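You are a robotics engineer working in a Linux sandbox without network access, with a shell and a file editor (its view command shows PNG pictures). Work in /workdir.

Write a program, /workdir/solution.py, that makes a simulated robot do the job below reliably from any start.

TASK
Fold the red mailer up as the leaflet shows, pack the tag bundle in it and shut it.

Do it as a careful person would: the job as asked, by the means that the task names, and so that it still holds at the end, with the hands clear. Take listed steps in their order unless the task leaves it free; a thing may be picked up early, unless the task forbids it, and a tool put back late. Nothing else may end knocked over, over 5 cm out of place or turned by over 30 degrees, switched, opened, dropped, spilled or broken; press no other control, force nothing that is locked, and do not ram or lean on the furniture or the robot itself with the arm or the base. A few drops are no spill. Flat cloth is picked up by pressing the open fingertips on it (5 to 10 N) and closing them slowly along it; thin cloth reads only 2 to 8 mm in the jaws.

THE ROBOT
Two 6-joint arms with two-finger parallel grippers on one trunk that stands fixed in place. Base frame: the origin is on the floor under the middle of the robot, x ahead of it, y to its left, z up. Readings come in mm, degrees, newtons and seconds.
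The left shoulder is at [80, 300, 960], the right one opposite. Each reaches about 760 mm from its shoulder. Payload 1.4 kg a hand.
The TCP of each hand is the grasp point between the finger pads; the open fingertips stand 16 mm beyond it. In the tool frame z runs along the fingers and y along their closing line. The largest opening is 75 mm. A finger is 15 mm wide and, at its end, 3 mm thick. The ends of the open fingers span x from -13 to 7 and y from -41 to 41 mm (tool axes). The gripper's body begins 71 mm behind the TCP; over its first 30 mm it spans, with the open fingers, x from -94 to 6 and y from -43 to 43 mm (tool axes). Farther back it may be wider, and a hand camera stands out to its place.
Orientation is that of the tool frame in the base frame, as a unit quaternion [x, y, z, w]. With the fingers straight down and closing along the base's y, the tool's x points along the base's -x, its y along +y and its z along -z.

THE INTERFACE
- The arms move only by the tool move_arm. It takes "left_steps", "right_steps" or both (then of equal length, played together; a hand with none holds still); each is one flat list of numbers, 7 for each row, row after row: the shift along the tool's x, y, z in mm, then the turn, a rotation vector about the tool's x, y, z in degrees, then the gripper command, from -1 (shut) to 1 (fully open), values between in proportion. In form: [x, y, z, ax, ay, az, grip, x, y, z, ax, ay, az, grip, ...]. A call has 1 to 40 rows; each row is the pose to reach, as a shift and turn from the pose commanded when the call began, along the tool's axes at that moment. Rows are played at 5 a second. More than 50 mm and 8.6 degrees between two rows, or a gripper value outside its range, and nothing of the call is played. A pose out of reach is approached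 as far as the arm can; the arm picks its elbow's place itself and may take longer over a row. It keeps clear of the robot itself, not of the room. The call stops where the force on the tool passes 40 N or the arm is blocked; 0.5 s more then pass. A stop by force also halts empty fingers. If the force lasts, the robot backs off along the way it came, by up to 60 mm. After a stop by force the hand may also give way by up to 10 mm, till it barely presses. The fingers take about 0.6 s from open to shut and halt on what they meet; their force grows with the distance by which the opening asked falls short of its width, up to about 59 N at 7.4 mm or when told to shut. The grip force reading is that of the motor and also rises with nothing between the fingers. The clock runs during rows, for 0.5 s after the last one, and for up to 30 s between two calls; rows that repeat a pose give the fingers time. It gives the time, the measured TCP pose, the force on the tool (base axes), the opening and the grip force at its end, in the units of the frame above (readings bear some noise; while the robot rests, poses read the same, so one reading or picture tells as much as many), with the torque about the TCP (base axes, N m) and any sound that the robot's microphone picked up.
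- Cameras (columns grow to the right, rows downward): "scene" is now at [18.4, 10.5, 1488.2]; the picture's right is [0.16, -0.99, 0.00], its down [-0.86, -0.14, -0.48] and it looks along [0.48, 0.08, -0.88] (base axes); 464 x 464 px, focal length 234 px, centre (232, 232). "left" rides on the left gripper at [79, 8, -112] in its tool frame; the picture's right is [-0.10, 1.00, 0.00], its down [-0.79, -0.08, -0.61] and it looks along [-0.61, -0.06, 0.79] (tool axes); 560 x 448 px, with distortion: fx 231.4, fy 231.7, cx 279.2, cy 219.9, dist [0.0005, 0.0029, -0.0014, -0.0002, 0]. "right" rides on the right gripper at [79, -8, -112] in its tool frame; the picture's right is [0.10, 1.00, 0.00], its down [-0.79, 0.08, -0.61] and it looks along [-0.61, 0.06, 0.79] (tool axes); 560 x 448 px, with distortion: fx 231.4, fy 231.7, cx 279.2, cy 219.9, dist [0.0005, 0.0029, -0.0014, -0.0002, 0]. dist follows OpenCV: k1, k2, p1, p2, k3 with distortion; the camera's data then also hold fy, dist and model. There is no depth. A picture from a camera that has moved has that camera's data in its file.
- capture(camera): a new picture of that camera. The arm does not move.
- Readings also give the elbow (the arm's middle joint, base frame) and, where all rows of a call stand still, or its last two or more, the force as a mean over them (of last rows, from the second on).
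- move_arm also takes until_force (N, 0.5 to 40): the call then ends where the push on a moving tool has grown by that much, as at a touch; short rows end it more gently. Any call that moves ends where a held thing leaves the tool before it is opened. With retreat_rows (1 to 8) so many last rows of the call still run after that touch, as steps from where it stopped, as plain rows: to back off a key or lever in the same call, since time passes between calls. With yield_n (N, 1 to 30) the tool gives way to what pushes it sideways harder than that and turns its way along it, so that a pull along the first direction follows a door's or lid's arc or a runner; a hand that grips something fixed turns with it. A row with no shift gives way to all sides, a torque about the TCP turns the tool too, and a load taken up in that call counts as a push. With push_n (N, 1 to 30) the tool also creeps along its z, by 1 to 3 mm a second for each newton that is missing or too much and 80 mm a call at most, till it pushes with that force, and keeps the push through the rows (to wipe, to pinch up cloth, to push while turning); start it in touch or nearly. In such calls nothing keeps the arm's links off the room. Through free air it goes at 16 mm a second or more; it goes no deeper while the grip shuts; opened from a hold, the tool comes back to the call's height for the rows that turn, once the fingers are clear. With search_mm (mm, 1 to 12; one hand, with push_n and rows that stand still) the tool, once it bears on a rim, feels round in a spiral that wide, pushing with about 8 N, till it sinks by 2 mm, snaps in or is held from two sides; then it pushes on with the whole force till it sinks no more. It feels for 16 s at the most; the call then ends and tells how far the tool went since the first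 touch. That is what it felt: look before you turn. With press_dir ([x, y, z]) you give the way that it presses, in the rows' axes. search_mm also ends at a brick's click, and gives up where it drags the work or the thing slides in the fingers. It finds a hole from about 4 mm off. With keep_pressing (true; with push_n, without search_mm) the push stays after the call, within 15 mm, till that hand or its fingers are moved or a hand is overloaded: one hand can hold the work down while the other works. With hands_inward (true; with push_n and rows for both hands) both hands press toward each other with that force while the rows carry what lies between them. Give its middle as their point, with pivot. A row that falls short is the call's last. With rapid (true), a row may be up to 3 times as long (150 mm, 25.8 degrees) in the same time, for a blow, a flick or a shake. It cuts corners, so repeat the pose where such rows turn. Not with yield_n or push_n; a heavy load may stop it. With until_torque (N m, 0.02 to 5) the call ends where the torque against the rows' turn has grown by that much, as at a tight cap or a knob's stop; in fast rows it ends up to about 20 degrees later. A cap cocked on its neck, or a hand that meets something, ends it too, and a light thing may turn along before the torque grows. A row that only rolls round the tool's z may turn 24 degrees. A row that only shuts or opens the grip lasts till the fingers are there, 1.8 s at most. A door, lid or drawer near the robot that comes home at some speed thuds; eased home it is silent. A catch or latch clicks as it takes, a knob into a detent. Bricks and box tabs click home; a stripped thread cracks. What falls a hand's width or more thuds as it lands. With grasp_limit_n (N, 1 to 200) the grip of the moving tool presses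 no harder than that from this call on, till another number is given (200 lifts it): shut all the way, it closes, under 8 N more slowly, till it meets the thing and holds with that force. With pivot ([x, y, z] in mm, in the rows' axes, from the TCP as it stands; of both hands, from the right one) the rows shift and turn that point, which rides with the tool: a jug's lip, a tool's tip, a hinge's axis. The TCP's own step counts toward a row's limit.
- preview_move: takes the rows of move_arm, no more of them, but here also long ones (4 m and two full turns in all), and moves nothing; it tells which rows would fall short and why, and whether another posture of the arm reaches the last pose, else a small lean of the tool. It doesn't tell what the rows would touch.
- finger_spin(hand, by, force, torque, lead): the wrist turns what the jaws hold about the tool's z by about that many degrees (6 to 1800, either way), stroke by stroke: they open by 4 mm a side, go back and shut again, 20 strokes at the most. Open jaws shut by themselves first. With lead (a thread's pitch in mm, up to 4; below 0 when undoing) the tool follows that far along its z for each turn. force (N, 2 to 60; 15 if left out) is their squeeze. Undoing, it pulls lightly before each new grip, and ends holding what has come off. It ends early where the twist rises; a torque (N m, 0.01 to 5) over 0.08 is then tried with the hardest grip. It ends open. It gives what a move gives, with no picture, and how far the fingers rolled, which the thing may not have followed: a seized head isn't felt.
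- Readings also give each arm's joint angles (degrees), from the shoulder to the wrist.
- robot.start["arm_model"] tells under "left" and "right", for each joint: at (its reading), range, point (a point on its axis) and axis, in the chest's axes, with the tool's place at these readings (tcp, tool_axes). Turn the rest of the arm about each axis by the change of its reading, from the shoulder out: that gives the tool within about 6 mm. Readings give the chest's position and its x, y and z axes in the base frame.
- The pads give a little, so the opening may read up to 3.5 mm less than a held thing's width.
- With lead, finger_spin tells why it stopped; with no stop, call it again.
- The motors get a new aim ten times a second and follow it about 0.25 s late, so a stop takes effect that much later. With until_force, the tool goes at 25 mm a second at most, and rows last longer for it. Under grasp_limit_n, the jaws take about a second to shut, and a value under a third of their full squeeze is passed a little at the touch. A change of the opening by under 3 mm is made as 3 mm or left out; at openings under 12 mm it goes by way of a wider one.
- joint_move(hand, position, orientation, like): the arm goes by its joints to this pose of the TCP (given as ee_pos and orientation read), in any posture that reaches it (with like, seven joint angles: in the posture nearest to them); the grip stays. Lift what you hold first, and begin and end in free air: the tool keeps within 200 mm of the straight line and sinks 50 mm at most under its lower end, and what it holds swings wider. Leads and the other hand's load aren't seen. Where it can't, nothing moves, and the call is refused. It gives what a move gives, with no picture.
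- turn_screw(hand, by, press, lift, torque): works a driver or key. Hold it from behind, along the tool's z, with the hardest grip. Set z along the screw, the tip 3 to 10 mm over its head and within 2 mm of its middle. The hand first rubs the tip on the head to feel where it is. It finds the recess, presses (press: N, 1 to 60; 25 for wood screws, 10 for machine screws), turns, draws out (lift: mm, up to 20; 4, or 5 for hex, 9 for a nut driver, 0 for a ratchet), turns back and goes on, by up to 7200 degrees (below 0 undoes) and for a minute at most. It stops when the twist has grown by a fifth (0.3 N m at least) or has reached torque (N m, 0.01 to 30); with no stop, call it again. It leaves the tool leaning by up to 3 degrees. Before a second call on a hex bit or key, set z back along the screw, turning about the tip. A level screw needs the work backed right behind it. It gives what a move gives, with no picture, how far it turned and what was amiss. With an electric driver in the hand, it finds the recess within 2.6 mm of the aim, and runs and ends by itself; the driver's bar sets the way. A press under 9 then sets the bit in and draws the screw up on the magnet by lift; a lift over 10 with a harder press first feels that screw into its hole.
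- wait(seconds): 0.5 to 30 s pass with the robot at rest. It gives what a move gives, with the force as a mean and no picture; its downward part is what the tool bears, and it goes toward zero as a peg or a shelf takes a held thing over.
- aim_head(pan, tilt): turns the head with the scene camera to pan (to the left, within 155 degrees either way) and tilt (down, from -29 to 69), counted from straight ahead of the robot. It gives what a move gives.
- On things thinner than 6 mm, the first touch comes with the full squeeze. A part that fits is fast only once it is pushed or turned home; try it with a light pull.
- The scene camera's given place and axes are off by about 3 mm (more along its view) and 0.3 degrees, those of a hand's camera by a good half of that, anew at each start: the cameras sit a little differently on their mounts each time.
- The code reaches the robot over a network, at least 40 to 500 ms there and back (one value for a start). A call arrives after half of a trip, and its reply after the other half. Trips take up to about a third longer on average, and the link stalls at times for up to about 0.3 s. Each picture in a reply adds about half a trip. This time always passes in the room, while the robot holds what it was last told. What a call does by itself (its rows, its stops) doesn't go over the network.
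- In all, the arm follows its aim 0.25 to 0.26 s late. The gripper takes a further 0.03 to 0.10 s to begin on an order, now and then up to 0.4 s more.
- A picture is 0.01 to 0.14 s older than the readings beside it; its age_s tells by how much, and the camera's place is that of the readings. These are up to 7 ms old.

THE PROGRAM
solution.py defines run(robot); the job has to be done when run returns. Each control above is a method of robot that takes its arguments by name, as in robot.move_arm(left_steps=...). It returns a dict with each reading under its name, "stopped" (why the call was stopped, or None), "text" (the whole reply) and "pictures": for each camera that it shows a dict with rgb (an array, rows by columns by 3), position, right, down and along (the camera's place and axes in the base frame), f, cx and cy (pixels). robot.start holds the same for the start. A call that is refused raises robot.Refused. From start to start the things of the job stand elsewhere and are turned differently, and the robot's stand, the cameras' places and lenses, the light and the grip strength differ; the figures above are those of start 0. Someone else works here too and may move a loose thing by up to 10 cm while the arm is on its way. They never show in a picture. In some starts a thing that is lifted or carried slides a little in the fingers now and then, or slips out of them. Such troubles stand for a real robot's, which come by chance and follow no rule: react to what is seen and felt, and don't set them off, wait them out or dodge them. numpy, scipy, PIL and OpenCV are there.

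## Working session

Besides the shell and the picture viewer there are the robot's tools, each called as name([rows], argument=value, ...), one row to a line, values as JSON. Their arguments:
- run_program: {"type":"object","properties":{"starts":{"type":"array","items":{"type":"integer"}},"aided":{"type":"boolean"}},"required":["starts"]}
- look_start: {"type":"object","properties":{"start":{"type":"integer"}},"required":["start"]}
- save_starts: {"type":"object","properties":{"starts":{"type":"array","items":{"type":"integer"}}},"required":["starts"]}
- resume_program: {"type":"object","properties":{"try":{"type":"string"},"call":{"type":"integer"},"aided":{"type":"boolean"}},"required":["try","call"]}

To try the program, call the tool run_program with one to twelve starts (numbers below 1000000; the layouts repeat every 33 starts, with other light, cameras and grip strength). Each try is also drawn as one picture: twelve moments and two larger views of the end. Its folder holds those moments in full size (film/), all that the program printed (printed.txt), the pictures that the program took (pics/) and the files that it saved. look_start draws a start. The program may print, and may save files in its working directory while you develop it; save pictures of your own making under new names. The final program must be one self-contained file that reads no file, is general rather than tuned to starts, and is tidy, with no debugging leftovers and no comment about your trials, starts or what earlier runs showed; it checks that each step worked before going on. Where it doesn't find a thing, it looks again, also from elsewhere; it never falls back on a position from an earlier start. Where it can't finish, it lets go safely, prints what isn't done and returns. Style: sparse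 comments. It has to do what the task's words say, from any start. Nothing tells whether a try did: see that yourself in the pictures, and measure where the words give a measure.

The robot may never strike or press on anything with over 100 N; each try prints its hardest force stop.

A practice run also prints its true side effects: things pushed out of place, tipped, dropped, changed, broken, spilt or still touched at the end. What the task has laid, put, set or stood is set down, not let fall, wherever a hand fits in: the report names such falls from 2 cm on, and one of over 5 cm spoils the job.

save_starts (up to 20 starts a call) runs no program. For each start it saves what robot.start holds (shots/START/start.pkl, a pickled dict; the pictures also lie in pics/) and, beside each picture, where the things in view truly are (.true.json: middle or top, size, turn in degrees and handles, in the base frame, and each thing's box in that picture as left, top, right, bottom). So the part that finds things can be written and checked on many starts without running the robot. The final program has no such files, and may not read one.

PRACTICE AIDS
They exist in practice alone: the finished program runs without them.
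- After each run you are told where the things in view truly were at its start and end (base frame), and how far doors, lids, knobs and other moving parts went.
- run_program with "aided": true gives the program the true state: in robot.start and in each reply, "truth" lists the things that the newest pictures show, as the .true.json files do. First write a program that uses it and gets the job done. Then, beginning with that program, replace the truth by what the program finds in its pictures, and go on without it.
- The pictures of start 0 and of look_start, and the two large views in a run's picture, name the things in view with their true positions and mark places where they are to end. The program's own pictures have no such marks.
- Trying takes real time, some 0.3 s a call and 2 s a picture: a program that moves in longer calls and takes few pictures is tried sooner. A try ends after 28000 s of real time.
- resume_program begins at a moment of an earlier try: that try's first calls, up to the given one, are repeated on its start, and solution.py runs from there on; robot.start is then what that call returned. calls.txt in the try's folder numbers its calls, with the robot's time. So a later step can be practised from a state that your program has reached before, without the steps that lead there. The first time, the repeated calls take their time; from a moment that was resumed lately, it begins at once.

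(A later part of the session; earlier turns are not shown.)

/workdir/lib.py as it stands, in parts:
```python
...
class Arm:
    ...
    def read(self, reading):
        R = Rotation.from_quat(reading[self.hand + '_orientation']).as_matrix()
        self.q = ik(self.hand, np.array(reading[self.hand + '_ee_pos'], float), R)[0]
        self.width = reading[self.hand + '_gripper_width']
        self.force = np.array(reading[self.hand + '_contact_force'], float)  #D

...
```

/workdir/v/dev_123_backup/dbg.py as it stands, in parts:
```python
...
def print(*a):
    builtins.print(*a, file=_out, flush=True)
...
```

View /workdir/v/a.png

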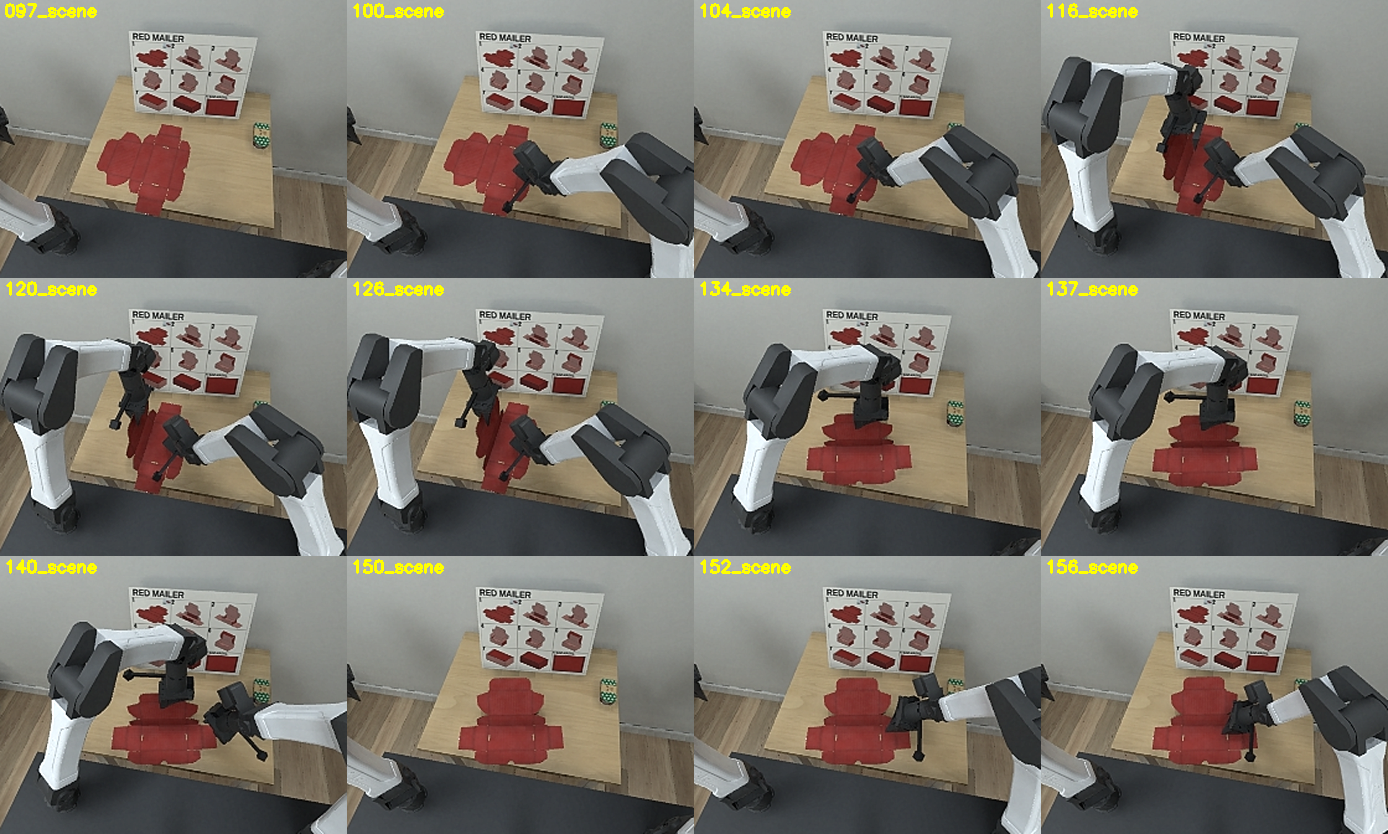

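```bash
cd /workdir && python3 sheet.py 125_start2532 163_scene 171_scene 173_scene 177_scene 180_scene 183_scene 193_scene 196_scene 200_scene 203_scene 206_scene 209_scene 218_scene 220_scene 224_scene 230_scene -c 4 -s 0.62; sed -n '150,230p' runs/125_start2532/calls.txt | awk '{printf "%s:%s:%s ", $1,$2,substr($4,1,4)}'
```

```text
150:282.2:capt 151:284.8:move 152:289.3:move 153:289.5:capt 154:289.6:capt 155:291.9:move 156:292.0:capt 157:292.2:capt 158:296.1:move 159:296.2:capt 160:296.4:capt 161:296.6:capt 162:298.0:move 163:299.9:move 164:302.7:move 165:304.7:move 166:308.8:move 167:312.6:move 168:312.7:capt 169:313.0:capt 170:317.4:move 171:317.5:capt 172:317.7:capt 173:320.3:move 174:324.5:move 175:324.6:capt 176:324.8:capt 177:326.6:move 178:326.7:capt 179:326.9:capt 180:328.1:move 181:328.2:capt 182:328.4:capt 183:332.1:move 184:332.1:capt 185:332.3:capt 186:332.5:capt 187:334.0:move 188:335.4:move 189:338.2:move 190:340.2:move 191:344.3:move 192:347.8:move 193:347.9:capt 194:352.4:move 195:352.5:capt 196:352.7:capt 197:354.1:move 198:356.7:move 199:356.8:capt 200:357.0:capt 201:361.9:move 202:364.2:move 203:368.3:move 204:374.8:move 205:374.9:capt 206:375.1:capt 207:375.3:capt 208:379.2:move 209:381.9:move 210:385.8:move 211:388.6:move 212:390.9:move 213:392.7:move 214:397.0:move 215:397.1:capt 216:401.4:move 217:401.5:capt 218:401.7:capt 219:403.1:move 220:405.3:move 221:405.5:capt 222:405.6:capt 223:408.9:move 224:410.1:move 225:418.2:move 226:419.8:move 227:419.9:capt 228:420.1:capt 229:420.3:capt 230:422.2:move 
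```

View /workdir/v/a.png

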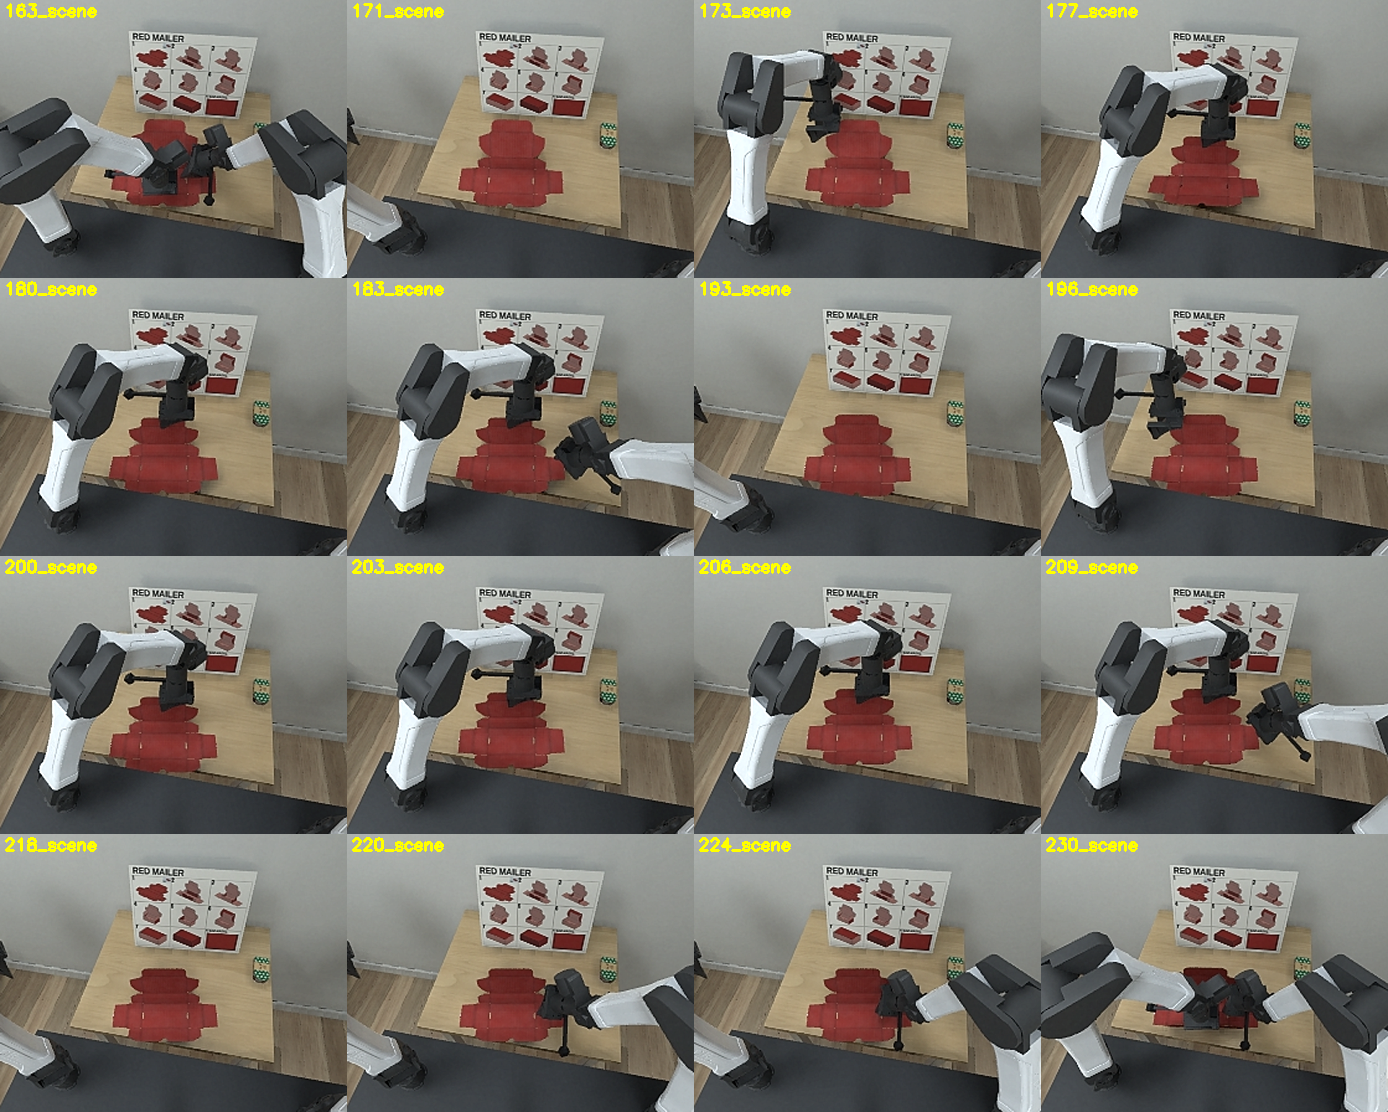

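```bash
cd /workdir && python3 sheet.py 125_start2532 241_scene 266_scene 293_scene 297_scene 300_scene 303_scene 306_scene 310_scene 313_scene 319_scene 326_scene 356_scene 369_scene 371_scene 378_scene 380_scene -c 4 -s 0.62; sed -n '278,400p' runs/125_start2532/calls.txt | awk '{printf "%s:%s:%s ", $1,$2,substr($4,1,4)}'; echo; ls runs/125_start2532/pics/*.png | xargs -n1 basename | awk -F_ '$1>=290 && $1<=392' | sed 's/.png//' | tr '\n' ' '
```

```text
278:502.2:capt 279:503.4:move 280:503.5:capt 281:503.7:capt 282:506.4:move 283:507.2:move 284:507.3:capt 285:507.5:capt 286:509.1:move 287:509.2:capt 288:509.4:capt 289:513.1:move 290:514.1:move 291:519.0:move 292:520.4:move 293:520.5:capt 294:520.7:capt 295:520.9:capt 296:522.1:move 297:523.1:move 298:528.0:move 299:529.4:move 300:529.5:capt 301:529.7:capt 302:529.9:capt 303:532.4:move 304:538.4:move 305:539.9:move 306:541.7:move 307:542.7:move 308:544.5:move 309:546.4:move 310:547.6:move 311:548.8:move 312:550.3:move 313:552.1:move 314:554.1:move 315:555.5:move 316:557.4:move 317:560.4:move 318:561.9:move 319:563.1:move 320:564.5:move 321:566.4:move 322:568.4:move 323:569.8:move 324:571.6:move 325:573.6:move 326:575.3:move 327:576.7:move 328:576.8:capt 329:577.0:capt 330:577.2:capt 331:577.4:capt 332:579.8:move 333:582.2:move 334:585.1:move 335:586.6:move 336:587.9:join 337:590.1:move 338:591.0:join 339:593.2:move 340:596.3:move 341:601.1:move 342:601.2:capt 343:606.2:move 344:606.3:capt 345:606.5:capt 346:609.1:move 347:611.4:move 348:613.0:move 349:614.8:move 350:619.1:move 351:619.2:capt 352:622.8:move 353:622.9:capt 354:623.0:capt 355:625.6:move 356:627.3:move 357:627.4:capt 358:627.5:capt 359:629.3:move 360:629.4:capt 361:629.5:capt 362:633.6:move 363:639.7:move 364:641.1:move 365:643.0:move 366:644.0:move 367:646.4:move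 368:648.2:move 369:649.6:move 370:650.9:move 371:652.3:move 372:654.6:move 373:657.2:move 374:658.6:move 375:660.7:move 376:663.8:move 377:665.2:move 378:666.4:move 379:667.8:move 380:669.6:move 381:671.7:move 382:673.6:move 383:675.3:move 384:677.1:move 385:678.8:move 386:680.2:move 387:680.4:capt 388:680.5:capt 389:680.7:capt 390:680.9:capt 391:684.2:move 392:686.6:move 393:691.6:move 394:694.6:move 395:694.8:capt 396:700.5:move 397:700.7:capt 398:700.9:capt 399:703.5:move 400:708.7:move 
291_scene 293_scene 294_left 297_scene 298_left 300_scene 301_left 303_scene 304_left 306_scene 307_left 310_scene 311_left 313_scene 314_left 319_scene 320_left 321_right 326_scene 327_left 328_right 355_left 356_scene 357_left 358_right 369_scene 371_scene 372_left 378_scene 380_scene 381_left 384_scene 385_left 387_scene 388_left 
```

View /workdir/v/a.png

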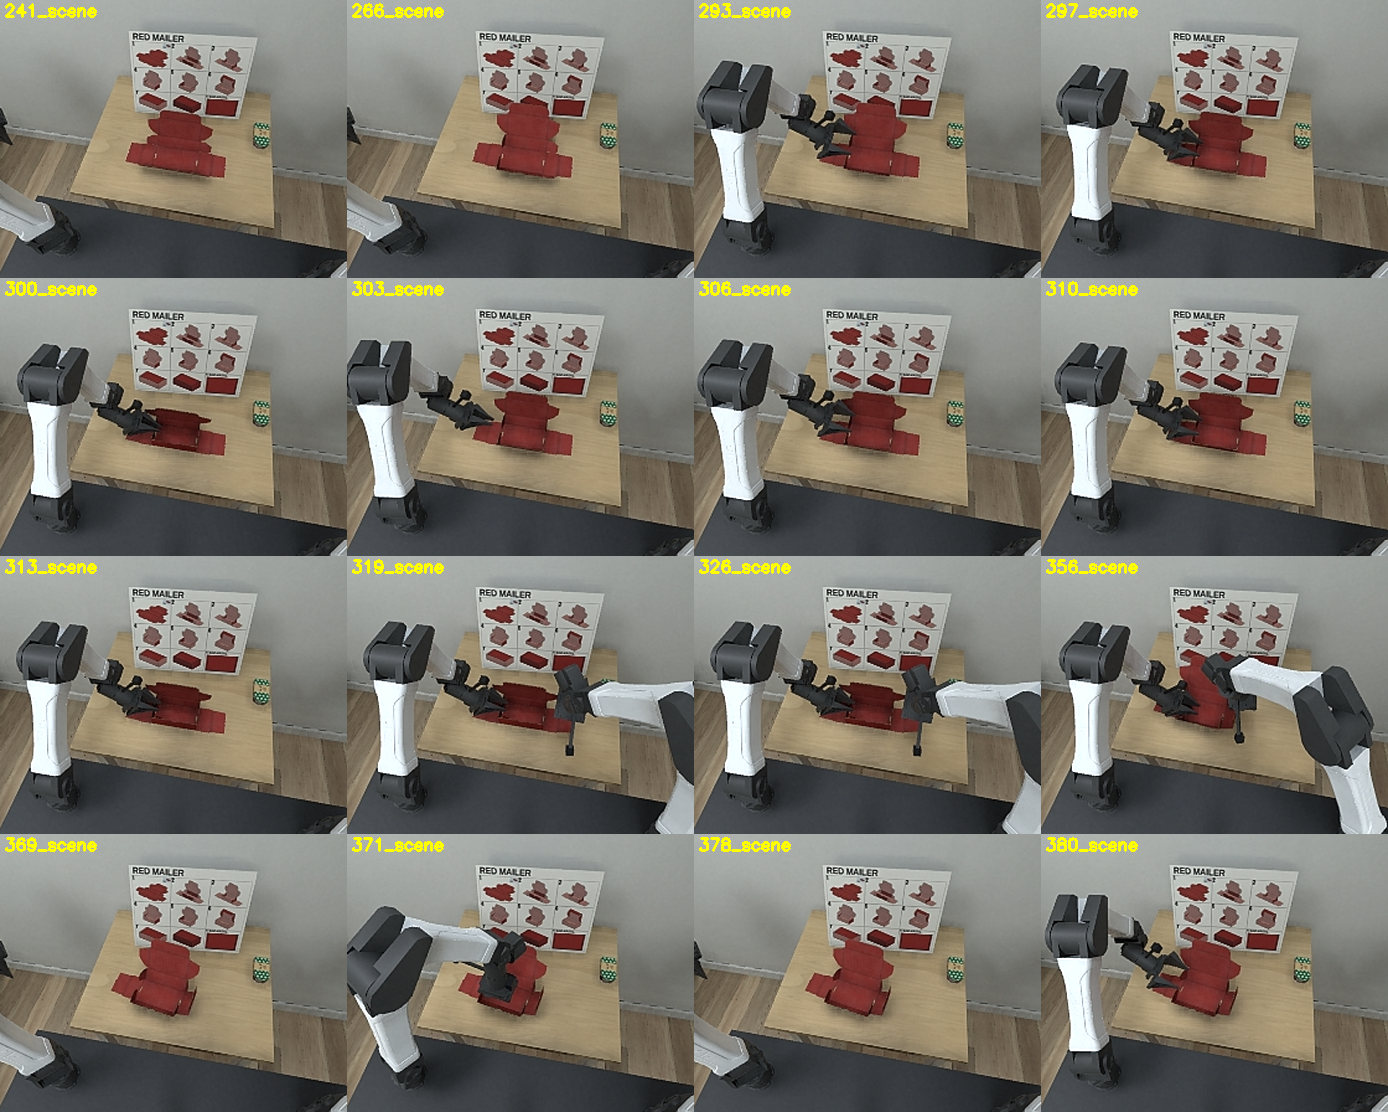

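```bash
cd /workdir && python3 sheet.py 125_start2532 311_left 314_left 320_left 321_right 327_left 328_right 355_left 357_left 358_right -c 3 -s 0.85
```

```text
(no output)
```

View /workdir/v/a.png

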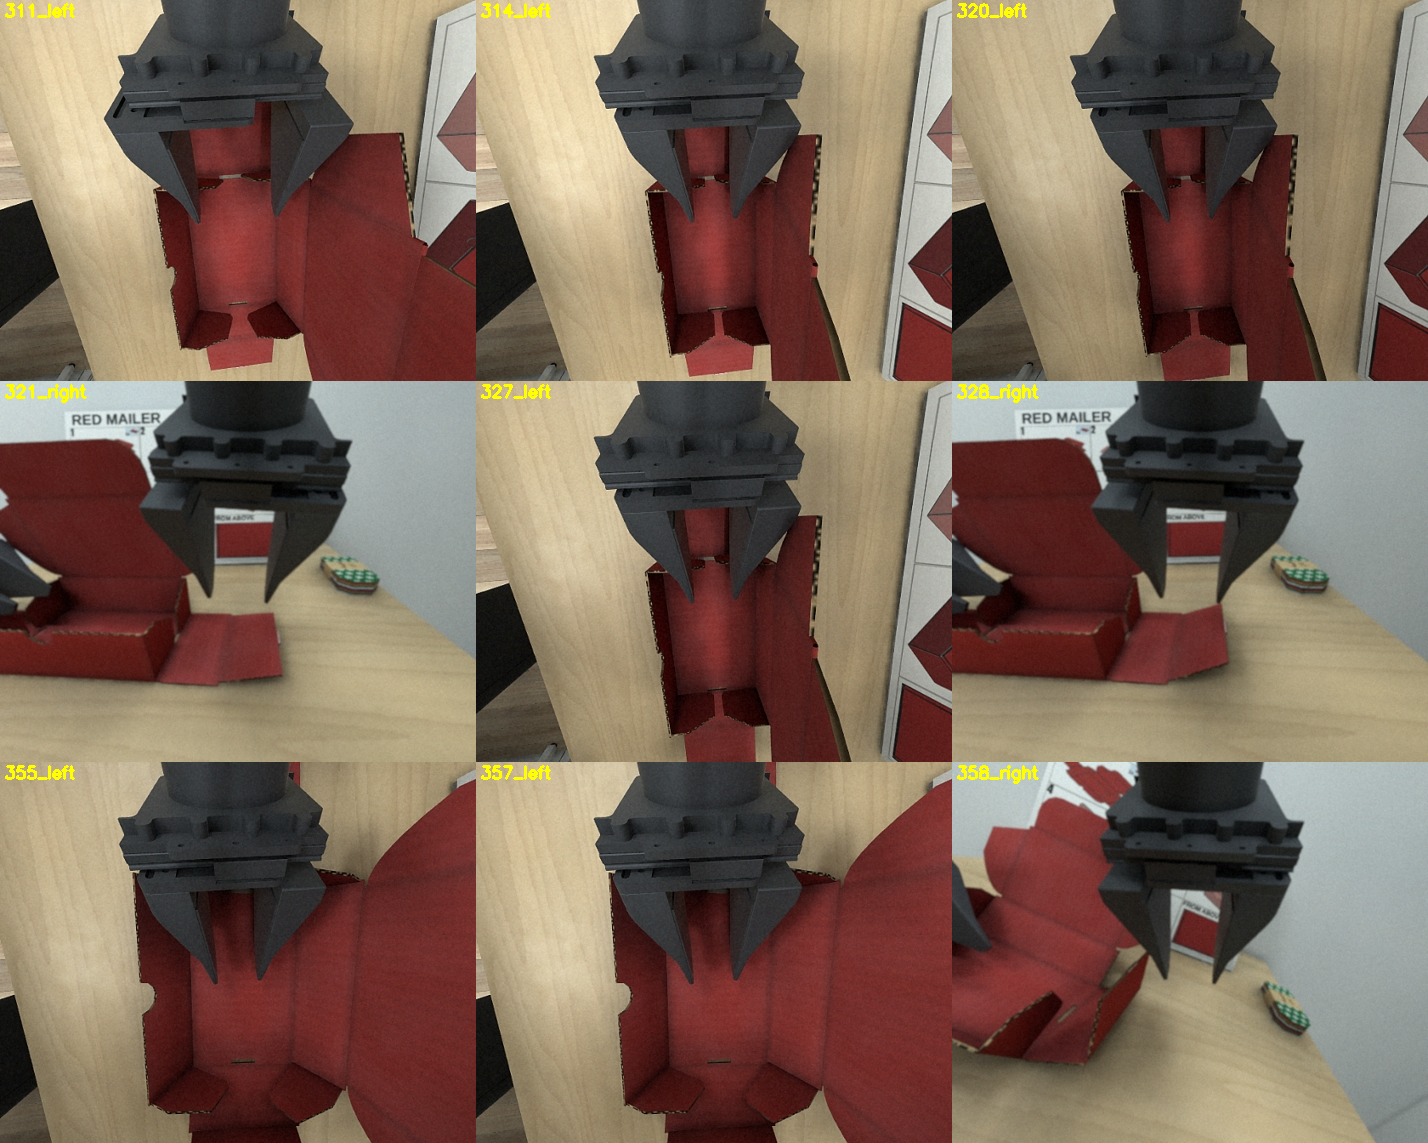

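```bash
cd /workdir && cat > dev/probe.py <<'EOF'
def run(robot):
    print(robot.start['text'][:1200] if 'text' in robot.start else list(robot.start))
    for cam in ('scene', 'left', 'right'):
        r = robot.capture(camera=cam)
        print(cam, [(t['name'][11:], t.get('now', (t.get('centre'), t.get('yaw'), t.get('tilt')))) for t in r.get('truth', [])])
EOF
cp dev/probe.py solution.py; ls runs/125_start2532 runs/125_start2532/film; cat dev/d_arm.py dev/f_hands.py
```

```text
runs/125_start2532:
calls.txt
film
film.png
pics
printed.txt
solution.py

runs/125_start2532/film:
00_0s.png
01_114s.png
02_263s.png
03_313s.png
04_397s.png
05_466s.png
06_502s.png
07_557s.png
08_627s.png
09_681s.png
10_709s.png
11_722s.png


# ---------------------------------------------------------------- moving

POINT = vec(0, 0, 16)  # the ends of the shut fingers, in the tool frame
SHUT, OPEN = 0.0, 75.0


class Trouble(Exception):
    pass


class Aim:
    """A wanted place p of a point of the tool, with its orientation, opening and the force it is to push with."""

    def __init__(self, p, R, width=SHUT, push=(0, 0, 0), tip=POINT):
        self.p, self.R, self.width = np.array(p, float), R, width
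        self.push, self.tip = np.array(push, float), np.array(tip, float)

    def but(self, **changes):
        return Aim(**{**vars(self), **changes})

    def shifted(self, by, **changes):
        return self.but(p=self.p + by, **changes)

    def about(self, tip):
        return self.but(p=self.p + self.R @ (tip - self.tip), tip=tip)

    def tcp(self):
        return self.p - self.R @ self.tip

    def toward(self, b, t):
        def mix(x, y):
            return x + (y - x) * t
        return Aim(mix(self.p, b.p), self.R @ spin(rotvec(self.R.T @ b.R) * t), mix(self.width, b.width),
                   mix(self.push, b.push), mix(self.tip, b.tip))


class Arm:
    def __init__(self, hand, reading):
        self.hand, self.cal, self.astray = hand, CAL_MEAN.copy(), False
        self.read(reading)
        self.sent = self.q.copy()
        self.aim = self.actual()

    def read(self, reading):
        R = Rotation.from_quat(reading[self.hand + '_orientation']).as_matrix()
        self.q = ik(self.hand, np.array(reading[self.hand + '_ee_pos'], float), R)[0]
        self.width = reading[self.hand + '_gripper_width']
        self.force = np.array(reading[self.hand + '_contact_force'], float)  #D

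    def bent(self):
        return self.q + sag(self.hand, self.q) + FLEX * (self.q - self.sent)

    def actual(self, tip=POINT):
        return Aim(*true_pose(self.hand, self.cal, self.bent()), self.width, tip=0 * UP).about(tip)

    def joints(self, aim):
        """The angles to command for an aim, and their margin."""
        B, base = spin([self.cal[9], self.cal[10], 0]), shoulder(self.hand)
        q, slack = ik(self.hand, base + B.T @ (aim.tcp() - base - self.cal[6:9]), B.T @ aim.R)
        p, R, axes, points = fk(self.hand, q)
        give = (1 + FLEX) * np.degrees(levers(axes, points, p + R @ aim.tip) @ aim.push / STIFF)
        q = q - self.cal[:6] - sag(self.hand, q) + give
        return q, min(slack / 2, (q - LIMITS[:, 0]).min(), (LIMITS[:, 1] - q).min())

    def aim_at(self, q, width):
        return Aim(*true_pose(self.hand, self.cal, q + sag(self.hand, q)), width, tip=0 * UP).about(POINT)


class Motion:
    def __init__(self, robot):
        self.robot = robot
        self.arms = {h: Arm(h, robot.start) for h in HANDS}
        self.heard = ''

    def row_count(self, hand, a, b, speed):
        (p0, R0), (p1, R1) = (fk(hand, self.arms[hand].joints(x)[0])[:2] for x in (a, b))
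        far = max(np.linalg.norm(p1 - p0), np.linalg.norm(b.p - a.p))
        return int(max(far / (speed / 5), np.linalg.norm(rotvec(R0.T @ R1)) / min(7, speed / 10), abs(b.width - a.width) / 25) + 0.99) or 1

    def swing(self, hand, aim, start=None, pace=1.0):
        """Rows on which the joints turn evenly."""
        arm = self.arms[hand]
        start = start or arm.aim
        q0, q1 = arm.joints(start)[0], arm.joints(aim)[0]
        poses = [fk(hand, q0 + (q1 - q0) * t)[:2] for t in np.linspace(0, 1, 9)]
        steps = [max(np.linalg.norm(b[0] - a[0]) / 42, np.linalg.norm(rotvec(a[1].T @ b[1])) / 7.5)
                 for a, b in zip(poses, poses[1:])]
        n = int(max(8 * max(steps) / pace, abs(aim.width - start.width) / 25)) + 1
        return [arm.aim_at(q0 + (q1 - q0) * t, start.width + (aim.width - start.width) * t)
                for t in np.arange(1, n) / n] + [aim]

    def play(self, rows, **options):
        """Plays the rows of one hand or both."""
        for hand, aims in rows.items():
            if min(self.arms[hand].joints(aim)[1] for aim in aims) < 0:
                raise Trouble(f"the {hand} arm doesn't reach")
        count = max(map(len, rows.values()))
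        for first in range(0, count, 40):
            steps, ends = {}, {}
            for hand, aims in rows.items():
                arm = self.arms[hand]
                p0, R0 = fk(hand, arm.sent)[:2]
                numbers = []
                for i in range(first, min(first + 40, count)):
                    aim = aims[min(i, len(aims) - 1)]
                    q = arm.joints(aim)[0]
                    p, R = fk(hand, q)[:2]
                    numbers += map(float, [*(R0.T @ (p - p0)), *rotvec(R0.T @ R), np.clip(aim.width / 37.5 - 1, -1, 1)])
                steps[hand + '_steps'], ends[hand] = numbers, (q, aim)
            try:
                self.take(self.robot.move_arm(**steps, **options), ends)
            except self.robot.Refused as refusal:
                raise Trouble(str(refusal))

    def take(self, reply, ends):
        self.heard += reply['text']
        short = reply['stopped'] or ('out of reach' in reply['text'] and 'out of reach')
        for hand, arm in self.arms.items():
            arm.read(reply)
            if hand in ends:
                arm.sent, arm.aim = ends[hand]
            if short:
                arm.sent, arm.astray = arm.q.copy(), True
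                arm.aim = arm.actual()
        if short:
            raise Trouble(f'the arm stopped: {short}')

    def settle(self, hand):
        """Makes the command agree with the arm again after a move that fell short."""
        arm = self.arms[hand]
        p, R = fk(hand, arm.q)[:2]
        with suppress(self.robot.Refused):
            self.take(self.robot.joint_move(hand=hand, position=p.tolist(), orientation=Rotation.from_matrix(R).as_quat().tolist()),
                      {hand: (arm.q.copy(), arm.actual())})
        arm.astray = False

    def go(self, hand, *aims, speed=120, **options):
        self.together({hand: aims}, speed, **options)

    def together(self, ways, speed, **options):
        """Moves the hands, in step, along straight lines through their aims."""
        rows = {hand: [self.arms[hand].aim] for hand in ways}
        for goals in zip(*ways.values()):
            legs = [(hand, rows[hand][-1].about(b.tip), b) for hand, b in zip(ways, goals)]
            count = max(self.row_count(*leg, speed) for leg in legs)
            for hand, a, b in legs:
                rows[hand] += [a.toward(b, (i + 1) / count) for i in range(count)]
        self.play({hand: aims[1:] for hand, aims in rows.items()}, **options)

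    def pause(self, seconds):
        self.take(self.robot.wait(seconds=seconds), {})


# ---------------------------------------------------------------- hands at the table

PARK = vec(-45, 0, 100, 70, 90, 0)


def pointing(azimuth, tilt):
    return vec(cos(azimuth) * sin(tilt), sin(azimuth) * sin(tilt), -cos(tilt))


def lowest_tip(R):
    """The point of the shut fingers that meets the table first."""
    return vec(1 - np.clip(30 * R[2, 0], -6, 6), -np.clip(15 * R[2, 1], -2.7, 2.7), 16)


def facing(hand, p, z, x, most=106):
    """An orientation with z as given and x as near to the wanted way as the wrist can roll."""
    R = frame(z, x)
    for _ in range(4):
        roll = ik(hand, p - R @ POINT, R)[0][5]
        R = R @ spin([0, 0, SIGN[hand] * (roll - np.clip(roll, -most, most))])
    return R


class Hands(Motion):
    def __init__(self, robot):
        super().__init__(robot)
        self.box = self.bundle = self.table = self.gaps = None

    def shape(self, hand, aim):
        q, margin = self.arms[hand].joints(aim)
        return aim, hand_points(aim), arm_balls(hand, q), (q, margin)

    def room(self, hand, aims, other=None, card=None, floor=None, alone=True):
        """The least room, in mm, that a hand has at these aims; a joint's margin counts 1 mm a degree."""
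        beside, its_points, its_balls, _ = self.shape(OTHER[hand], other or self.arms[OTHER[hand]].aim)
        gaps = []
        for aim, points, balls, (q, margin) in (self.shape(hand, aim) for aim in aims):
            commanded = hand_points(Aim(*fk(hand, q)[:2], aim.width, tip=0 * UP))
            gaps.append([margin, arms_gap(balls, its_balls), hand_gap(aim, its_points).min(), hand_gap(beside, points).min(),
                         min(body_gap(points), body_gap(commanded)) + 6, body_gap(balls[:6], BALLS[:6, 4]),
                         points[-len(PALM_SKIN):, 2].min() - TABLE if floor is None else points[:, 2].min() - TABLE - floor,
                         99 if card is None else min(hand_gap(aim, card).min(), (cdist(card, balls[:6]) - BALLS[:6, 4]).min()),
                         self.table.leaflet_gap(points)])
        self.gaps = np.min(gaps, axis=0)
        return self.gaps.min() if alone else self.gaps[1:4].min()

    def things(self):
        points = card_points(self.box)
        return points if self.bundle is None else np.vstack([points, self.bundle.points()])

    def travel(self, hand, goal):
        """Takes a free hand to a goal on a way that keeps clear of everything."""
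        arm, things = self.arms[hand], self.things()
        start = arm.aim.but(push=0 * UP)
        middle = (arm.joints(start)[0] + arm.joints(goal)[0]) / 2
        park = arm.aim_at(PARK, goal.width)
        ways = [[]] + [[arm.aim_at(middle - (0, up, 0, 0, 0, 0), goal.width)] for up in (8, 16, 26)]
        for up in (50, 110):
            a, b = start.shifted(UP * up), goal.shifted(UP * up)
            ways += [[a], [b], [a, b]]
        a, b = (x.shifted(-50 * x.R[:, 2] + 20 * UP) for x in (start, goal))
        ways += [[a], [b], [a, b], [park], [a, park, b]]
        for x, y, z in ((0, 70, 30), (0, 140, 50), (-50, 100, 40), (60, 100, 40)):
            a, b = (end.shifted(vec(x, y * SIGN[hand], z)) for end in (start, goal))
            ways += [[a], [b], [a, b]]
        ways += [[arm.aim_at(middle + x, goal.width)] for x in np.random.default_rng(0).normal(0, 22, (40, 6))]
        needed = min(self.room(hand, [start, goal], card=things, floor=0) - 3, 15)
        best = -np.inf, None
        for way in ways:
            stops = [start] + way + [goal]
            rows = sum((self.swing(hand, b, a) for a, b in zip(stops, stops[1:])), [])
            best = max(best, (self.room(hand, rows, card=things, floor=0), rows), key=lambda x: x[0])
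            if best[0] >= needed:
                break
        if best[0] < min(needed, 2):
            raise Trouble(f'no free way for the {hand} hand')
        self.play({hand: best[1]})

    def parked(self, hand):
        return np.abs(self.arms[hand].sent - PARK).max() < 10

    def park(self, *hands):
        for hand in hands or HANDS:
            if not self.parked(hand):
                self.travel(hand, self.arms[hand].aim_at(PARK, SHUT))

    def let_go(self, hand, back=60):
        aim = self.arms[hand].aim.but(push=0 * UP)
        self.go(hand, aim, aim.shifted(UP * 4), aim.shifted(-aim.R[:, 2] * back), speed=90)

    def free_hands(self):
        """Lets go of whatever the hands hold or press on, and takes them out of the way."""
        order = sorted(HANDS, key=lambda hand: np.linalg.norm(self.arms[hand].aim.push))
        for hand in order:
            arm = self.arms[hand]
            with suppress(Trouble):
                if arm.astray:
                    self.settle(hand)
                if not self.parked(hand):
                    loose = arm.actual().but(width=min(arm.width + 16, OPEN))
                    ways = [loose.shifted(way * far) for far in (70, 40) for way in (-loose.R[:, 2], UP, unit(UP - loose.R[:, 2]))]
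                    self.go(hand, loose, loose, choose(ways, lambda aim: self.room(hand, [aim]), 5, -np.inf), speed=60, grasp_limit_n=200)
        for hand in order * 2:
            with suppress(Trouble):
                self.park(hand)


def choose(options, room, enough=10, least=0):
    """The first option with enough room, else the one with the most."""
    best = -np.inf, None
    for option in options:
        best = max(best, (room(option), option), key=lambda x: x[0])
        if best[0] >= enough:
            break
    if best[0] < least:
        raise Trouble('no room for the hands')
    return best[1]
```

resume_program(try="125_start2532", call=304, aided=true)

```text
start 2532: the program ran to its end; ended at 539 s after 3 calls; force stops 0; side effects: tag mailer right inner is still touched; tag mailer left front ear is still touched; tag mailer left back ear is still touched; tag mailer left roll is still touched; picture: runs/127_start2532/film.png
truly, at the start (base frame, mm): red mailer middle [335.0, 23.0, 741.0], turned -57.0 degrees; tag bundle middle [492.0, -140.0, 751.0], turned -151.0 degrees; red mailer inside top [339.0, 25.0, 742.0], turned -57.0 degrees; red mailer left back ear middle [338.0, 142.0, 741.0], turned to 0.0 degrees (shut 90.0, open 0.0); red mailer left outer wall middle [278.0, 110.0, 741.0], turned to -0.0 degrees (shut 90.0, open 0.0); red mailer left wall top middle [263.0, 131.0, 741.0], turned to -0.0 degrees (shut 90.0, open 0.0); red mailer left inner wall middle [250.0, 152.0, 741.0], turned to -0.0 degrees (shut 90.0, open 0.0); red mailer back wall middle [393.0, 61.0, 741.0], turned to -0.0 degrees (shut 90.0, open 0.0); red mailer left front ear middle [225.0, 67.0, 741.0], turned to -0.0 degrees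 (shut 90.0, open 0.0); red mailer left lid wing middle [402.0, 174.0, 741.0], turned to 0.0 degrees (shut 90.0, open 0.0); red mailer lid middle [450.0, 99.0, 741.0], turned to -0.0 degrees (shut 90.0, open 0.0); red mailer front wall middle [278.0, -15.0, 741.0], turned to 0.0 degrees (shut 90.0, open 0.0); red mailer right back ear middle [446.0, -22.0, 741.0], turned to 0.0 degrees (shut 90.0, open 0.0); red mailer tuck flap middle [505.0, 135.0, 741.0], turned to -0.0 degrees (shut 90.0, open 0.0); red mailer right outer wall middle [393.0, -64.0, 741.0], turned to -0.0 degrees (shut 90.0, open 0.0); red mailer right lid wing middle [501.0, 25.0, 741.0], turned to 0.0 degrees (shut 90.0, open 0.0)
truly, at the end (base frame, mm): red mailer middle [411.0, 123.0, 741.0], turned -93.0 degrees; tag bundle middle [556.0, -227.0, 751.0], turned 179.0 degrees; red mailer inside top [415.0, 122.0, 742.0], turned -93.0 degrees; red mailer right inner wall middle [405.0, 28.0, 808.0], turned to 13.9 degrees (shut 90.0, open 0.0); red mailer right wall top middle [405.0, 19.0, 784.0], turned to 37.2 degrees (shut 90.0, open 0.0); red mailer left front ear middle [370.0, 187.0, 765.0], turned to 150.9 degrees (shut 90.0, open 0.0); red mailer front wall middle [357.0, 126.0, 763.0], turned to 68.8 degrees (shut 90.0, open 0.0); red mailer left back ear middle [451.0, 191.0, 767.0], turned to 114.6 degrees (shut 90.0, open 0.0); red mailer right outer wall middle [405.0, 30.0, 762.0], turned to 60.6 degrees (shut 90.0, open 0.0); red mailer back wall middle [464.0, 119.0, 763.0], turned to 71.8 degrees (shut 90.0, open 0.0); red mailer right front ear middle [370.0, 46.0, 768.0], turned to 89.6 degrees (shut 90.0, open 0.0); red mailer right lid wing middle [467.0, 30.0, 832.0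], turned to -1.5 degrees (shut 90.0, open 0.0); red mailer right back ear middle [440.0, 42.0, 768.0], turned to 88.3 degrees (shut 90.0, open 0.0); red mailer left outer wall middle [417.0, 227.0, 741.0], turned to 0.0 degrees (shut 90.0, open 0.0); red mailer lid middle [472.0, 119.0, 831.0], turned to 17.3 degrees (shut 90.0, open 0.0); red mailer left lid wing middle [478.0, 208.0, 832.0], turned to -1.4 degrees (shut 90.0, open 0.0)
truly, parts that move: red mailer left back ear turns from 90 (shut) to 0 (open) degrees: 0 at the start, -2 to 114.6 on the way, 114.6 at the end; red mailer left outer wall turns from 90 (shut) to 0 (open) degrees: -0 at the start, -0 to 0.9 on the way, 0 at the end; red mailer left wall top turns from 90 (shut) to 0 (open) degrees: -0 at the start, -0.4 to -0 on the way, -0.4 at the end; red mailer left inner wall turns from 90 (shut) to 0 (open) degrees: -0 at the start, -0 to 0.4 on the way, 0.4 at the end; red mailer back wall turns from 90 (shut) to 0 (open) degrees: -0 at the start, -0 to 138.8 on the way, 71.8 at the end; red mailer left front ear turns from 90 (shut) to 0 (open) degrees: -0 at the start, -1.2 to 150.9 on the way, 150.9 at the end; red mailer left lid wing turns from 90 (shut) to 0 (open) degrees: 0 at the start, -5.7 to 0.1 on the way, -1.4 at the end; red mailer lid turns from 90 (shut) to 0 (open) degrees: -0 at the start, -42.8 to 45.3 on the way, 17.3 at the end
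time: 538.4
left_ee_pos: [398.1, 150.2, 772.5]
left_orientation: [0.654, -0.648, 0.281, 0.269]
left_contact_force: [-2.0, 0.4, 7.5]
left_torque: [0.84, -0.22, 0.22]
left_gripper_width: 29.4
left_grasp_force: 0.1
left_joint angles: [0.0, 44.5, 0.0, 118.8, 15.2, 44.2, 91.1]
left_elbow: [265.0, 299.9, 1148.0]
right_ee_pos: [399.5, -7.0, 815.9]
right_orientation: [-0.001, 0.972, -0.001, 0.233]
right_contact_force: [-3.1, -5.6, 1.9]
right_torque: [0.08, -0.02, 0.1]
right_gripper_width: 55.6
right_grasp_force: 0.1
right_joint angles: [44.0, 35.9, 0.0, 96.4, 27.7, 108.5, 40.7]
right_elbow: [185.9, -178.9, 1174.1]
right joints allow a turn about the tool's z of: [70.0, -160.0]
chest position: [-0.3, -0.1, 960.0]
chest axes: [[1.0, 0.0, 0.0002], [0.0, 1.0, 0.0001], [-0.0002, -0.0001, 1.0]]
head pan, tilt: [10.0, 60.0]
scene [('', ([411.0, 123.0, 741.0], -93.0, 0)), ('', ([556.0, -227.0, 751.0], 179.0, 0)), ('inside', (None, -93.0, None)), ('right inner wall', 13.9), ('right wall top', 37.3), ('left front ear', 150.9), ('front wall', 68.8), ('left back ear', 114.6), ('right outer wall', 60.6), ('back wall', 71.8), ('right front ear', 89.6), ('right lid wing', -1.5), ('right back ear', 88.3), ('left outer wall', 0.0), ('lid', 17.3), ('left wall top', -0.4)]
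left [('', ([411.0, 123.0, 741.0], -93.0, 0)), ('', ([556.0, -227.0, 751.0], 179.0, 0)), ('inside', (None, -93.0, None)), ('right inner wall', 13.9), ('right wall top', 37.2), ('front wall', 68.8), ('left back ear', 114.6), ('right outer wall', 60.6), ('back wall', 71.8), ('right front ear', 89.6), ('right lid wing', -1.5), ('right back ear', 88.3), ('left outer wall', 0.0), ('lid', 17.3), ('left lid wing', -1.4), ('left inner wall', 0.4)]
right [('', ([411.0, 123.0, 741.0], -93.0, 0)), ('', ([556.0, -227.0, 751.0], 179.0, 0)), ('inside', (None, -93.0, None)), ('right inner wall', 13.9), ('right wall top', 37.2), ('left front ear', 150.9), ('front wall', 68.8), ('left back ear', 114.6), ('right outer wall', 60.6), ('back wall', 71.8), ('right front ear', 89.6), ('right lid wing', -1.5), ('right back ear', 88.3), ('left outer wall', 0.0), ('lid', 17.3), ('left lid wing', -1.4)]
```

```bash
cd /workdir && cp v/final_123.py solution.py && d=$(ls -d runs/127*) && cat $d/printed.txt && ls $d/pics | head
```

```text
time: 538.4
left_ee_pos: [398.1, 150.2, 772.5]
left_orientation: [0.654, -0.648, 0.281, 0.269]
left_contact_force: [-2.0, 0.4, 7.5]
left_torque: [0.84, -0.22, 0.22]
left_gripper_width: 29.4
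left_grasp_force: 0.1
left_joint angles: [0.0, 44.5, 0.0, 118.8, 15.2, 44.2, 91.1]
left_elbow: [265.0, 299.9, 1148.0]
right_ee_pos: [399.5, -7.0, 815.9]
right_orientation: [-0.001, 0.972, -0.001, 0.233]
right_contact_force: [-3.1, -5.6, 1.9]
right_torque: [0.08, -0.02, 0.1]
right_gripper_width: 55.6
right_grasp_force: 0.1
right_joint angles: [44.0, 35.9, 0.0, 96.4, 27.7, 108.5, 40.7]
right_elbow: [185.9, -178.9, 1174.1]
right joints allow a turn about the tool's z of: [70.0, -160.0]
chest position: [-0.3, -0.1, 960.0]
chest axes: [[1.0, 0.0, 0.0002], [0.0, 1.0, 0.0001], [-0.0002, -0.0001, 1.0]]
head pan, tilt: [10.0, 60.0]
scene [('', ([411.0, 123.0, 741.0], -93.0, 0)), ('', ([556.0, -227.0, 751.0], 179.0, 0)), ('inside', (None, -93.0, None)), ('right inner wall', 13.9), ('right wall top', 37.3), ('left front ear', 150.9), ('front wall', 68.8), ('left back ear', 114.6), ('right outer wall', 60.6), ('back wall', 71.8), ('right front ear', 89.6), ('right lid wing', -1.5), ('right back ear', 88.3), ('left outer wall', 0.0), ('lid', 17.3), ('left wall top', -0.4)]
left [('', ([411.0, 123.0, 741.0], -93.0, 0)), ('', ([556.0, -227.0, 751.0], 179.0, 0)), ('inside', (None, -93.0, None)), ('right inner wall', 13.9), ('right wall top', 37.2), ('front wall', 68.8), ('left back ear', 114.6), ('right outer wall', 60.6), ('back wall', 71.8), ('right front ear', 89.6), ('right lid wing', -1.5), ('right back ear', 88.3), ('left outer wall', 0.0), ('lid', 17.3), ('left lid wing', -1.4), ('left inner wall', 0.4)]
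right [('', ([411.0, 123.0, 741.0], -93.0, 0)), ('', ([556.0, -227.0, 751.0], 179.0, 0)), ('inside', (None, -93.0, None)), ('right inner wall', 13.9), ('right wall top', 37.2), ('left front ear', 150.9), ('front wall', 68.8), ('left back ear', 114.6), ('right outer wall', 60.6), ('back wall', 71.8), ('right front ear', 89.6), ('right lid wing', -1.5), ('right back ear', 88.3), ('left outer wall', 0.0), ('lid', 17.3), ('left lid wing', -1.4)]
349_scene.json
349_scene.png
350_left.json
350_left.png
351_right.json
351_right.png
```

```bash
cd /workdir && cat > dev/slid.py <<'EOF'
import glob,re,numpy as np
rows=[]
for f in sorted(glob.glob('runs/*/out.txt')):
    run=int(f.split('/')[1].split('_')[0])
    if run<85: continue
    t=open(f).read()
    m=re.search(r'== 5 .*?(?=== 6|== end)',t,re.S)
    if not m: continue
    L=[l for l in m.group(0).split('\n') if re.match(r' \d+ \w+ [slr]+ \[',l)]
    P=[(l.split()[1],np.array(re.search(r'\[([^\]]*)\]',l).group(1).split(),float)) for l in L]
    idx=[i for i,p in enumerate(P) if p[0]=='lift_side']
    if not idx or idx[-1]+1>=len(P): continue
    i=idx[-1]
    d=P[i+1][1]-P[i][1]
    rows.append((d[1],d[0],d[2],f.split('/')[1],sum(p[0]=='raise_walls' for p in P),len(idx),P[i][1]))
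print(len(rows), np.percentile([r[0] for r in rows],[5,25,50,75,95]))
for r in sorted(rows,key=lambda r:-abs(r[0]))[:14]: print(r)
EOF
python3 dev/slid.py; grep -n "alongs\|slant\|roll_side\|press_walls\|lock_side" runs/126_start2532/out.txt | head -30 | cut -c1-170
```

```text
61 [0. 1. 1. 2. 3.]
(np.float64(5.0), np.float64(-3.0), np.float64(2.0), '087_start2', 0, 1, array([410., 104., -90.]))
(np.float64(3.0), np.float64(0.0), np.float64(1.0), '100_start16', 7, 1, array([410.,  74., -90.]))
(np.float64(3.0), np.float64(-1.0), np.float64(1.0), '100_start23', 7, 1, array([427.,  76., -90.]))
(np.float64(3.0), np.float64(-1.0), np.float64(1.0), '106_start29', 7, 1, array([410.,  74., -89.]))
(np.float64(3.0), np.float64(-1.0), np.float64(1.0), '106_start30', 13, 1, array([472.,  77., -90.]))
(np.float64(3.0), np.float64(0.0), np.float64(1.0), '115_start3', 13, 2, array([409.,  73., -90.]))
(np.float64(3.0), np.float64(-1.0), np.float64(0.0), '115_start30', 11, 2, array([468.,  75., -90.]))
(np.float64(2.0), np.float64(-2.0), np.float64(1.0), '086_start18', 0, 1, array([428.,  76., -90.]))
(np.float64(2.0), np.float64(-1.0), np.float64(0.0), '086_start2', 0, 1, array([411., 104., -90.]))
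(np.float64(2.0), np.float64(-1.0), np.float64(0.0), '089_start2', 0, 1, array([411., 101., -90.]))
(np.float64(2.0), np.float64(0.0), np.float64(-1.0), '094_start10', 0, 1, array([412.,  76., -90.]))
(np.float64(2.0), np.float64(0.0), np.float64(0.0), '094_start14', 0, 2, array([412.,  75., -90.]))
(np.float64(2.0), np.float64(0.0), np.float64(2.0), '100_start21', 11, 2, array([414.,  76., -90.]))
(np.float64(2.0), np.float64(0.0), np.float64(0.0), '100_start25', 7, 1, array([407.,  74., -90.]))
49:    alongs [34.9 31.7] [-73.6   1.1  45.8] 41.6
51:    alongs [36.  32.2] [-74.5   0.8  36.1] 13.3
55:    alongs [30.9 25.1] [-73.5   3.5  47.8] 57.0
57:    alongs [38.4 24.7] [-73.6   3.9  41.1] 24.8
59:    alongs [41.  26.3] [-73.8   5.1  38.4] 16.1
63:    alongs [27.  26.9] [-74.1   0.4  47.5] 57.0
65:    alongs [27.5 27.4] [-73.9  -0.5  41. ] 29.0
66:    slant 34 14
73:    slant 28 25
```

```bash
cd /workdir && python3 sheet.py 125_start2532 381_left 385_left 388_left 415_left 416_scene 423_scene 425_scene 429_scene 435_scene -c 3 -s 0.7; ls runs/125_start2532/pics/4*.png | xargs -n1 basename | tr '\n' ' '
```

```text
415_left.png 416_scene.png 417_left.png 418_right.png 423_scene.png 425_scene.png 426_left.png 429_scene.png 431_scene.png 432_left.png 435_scene.png 
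```

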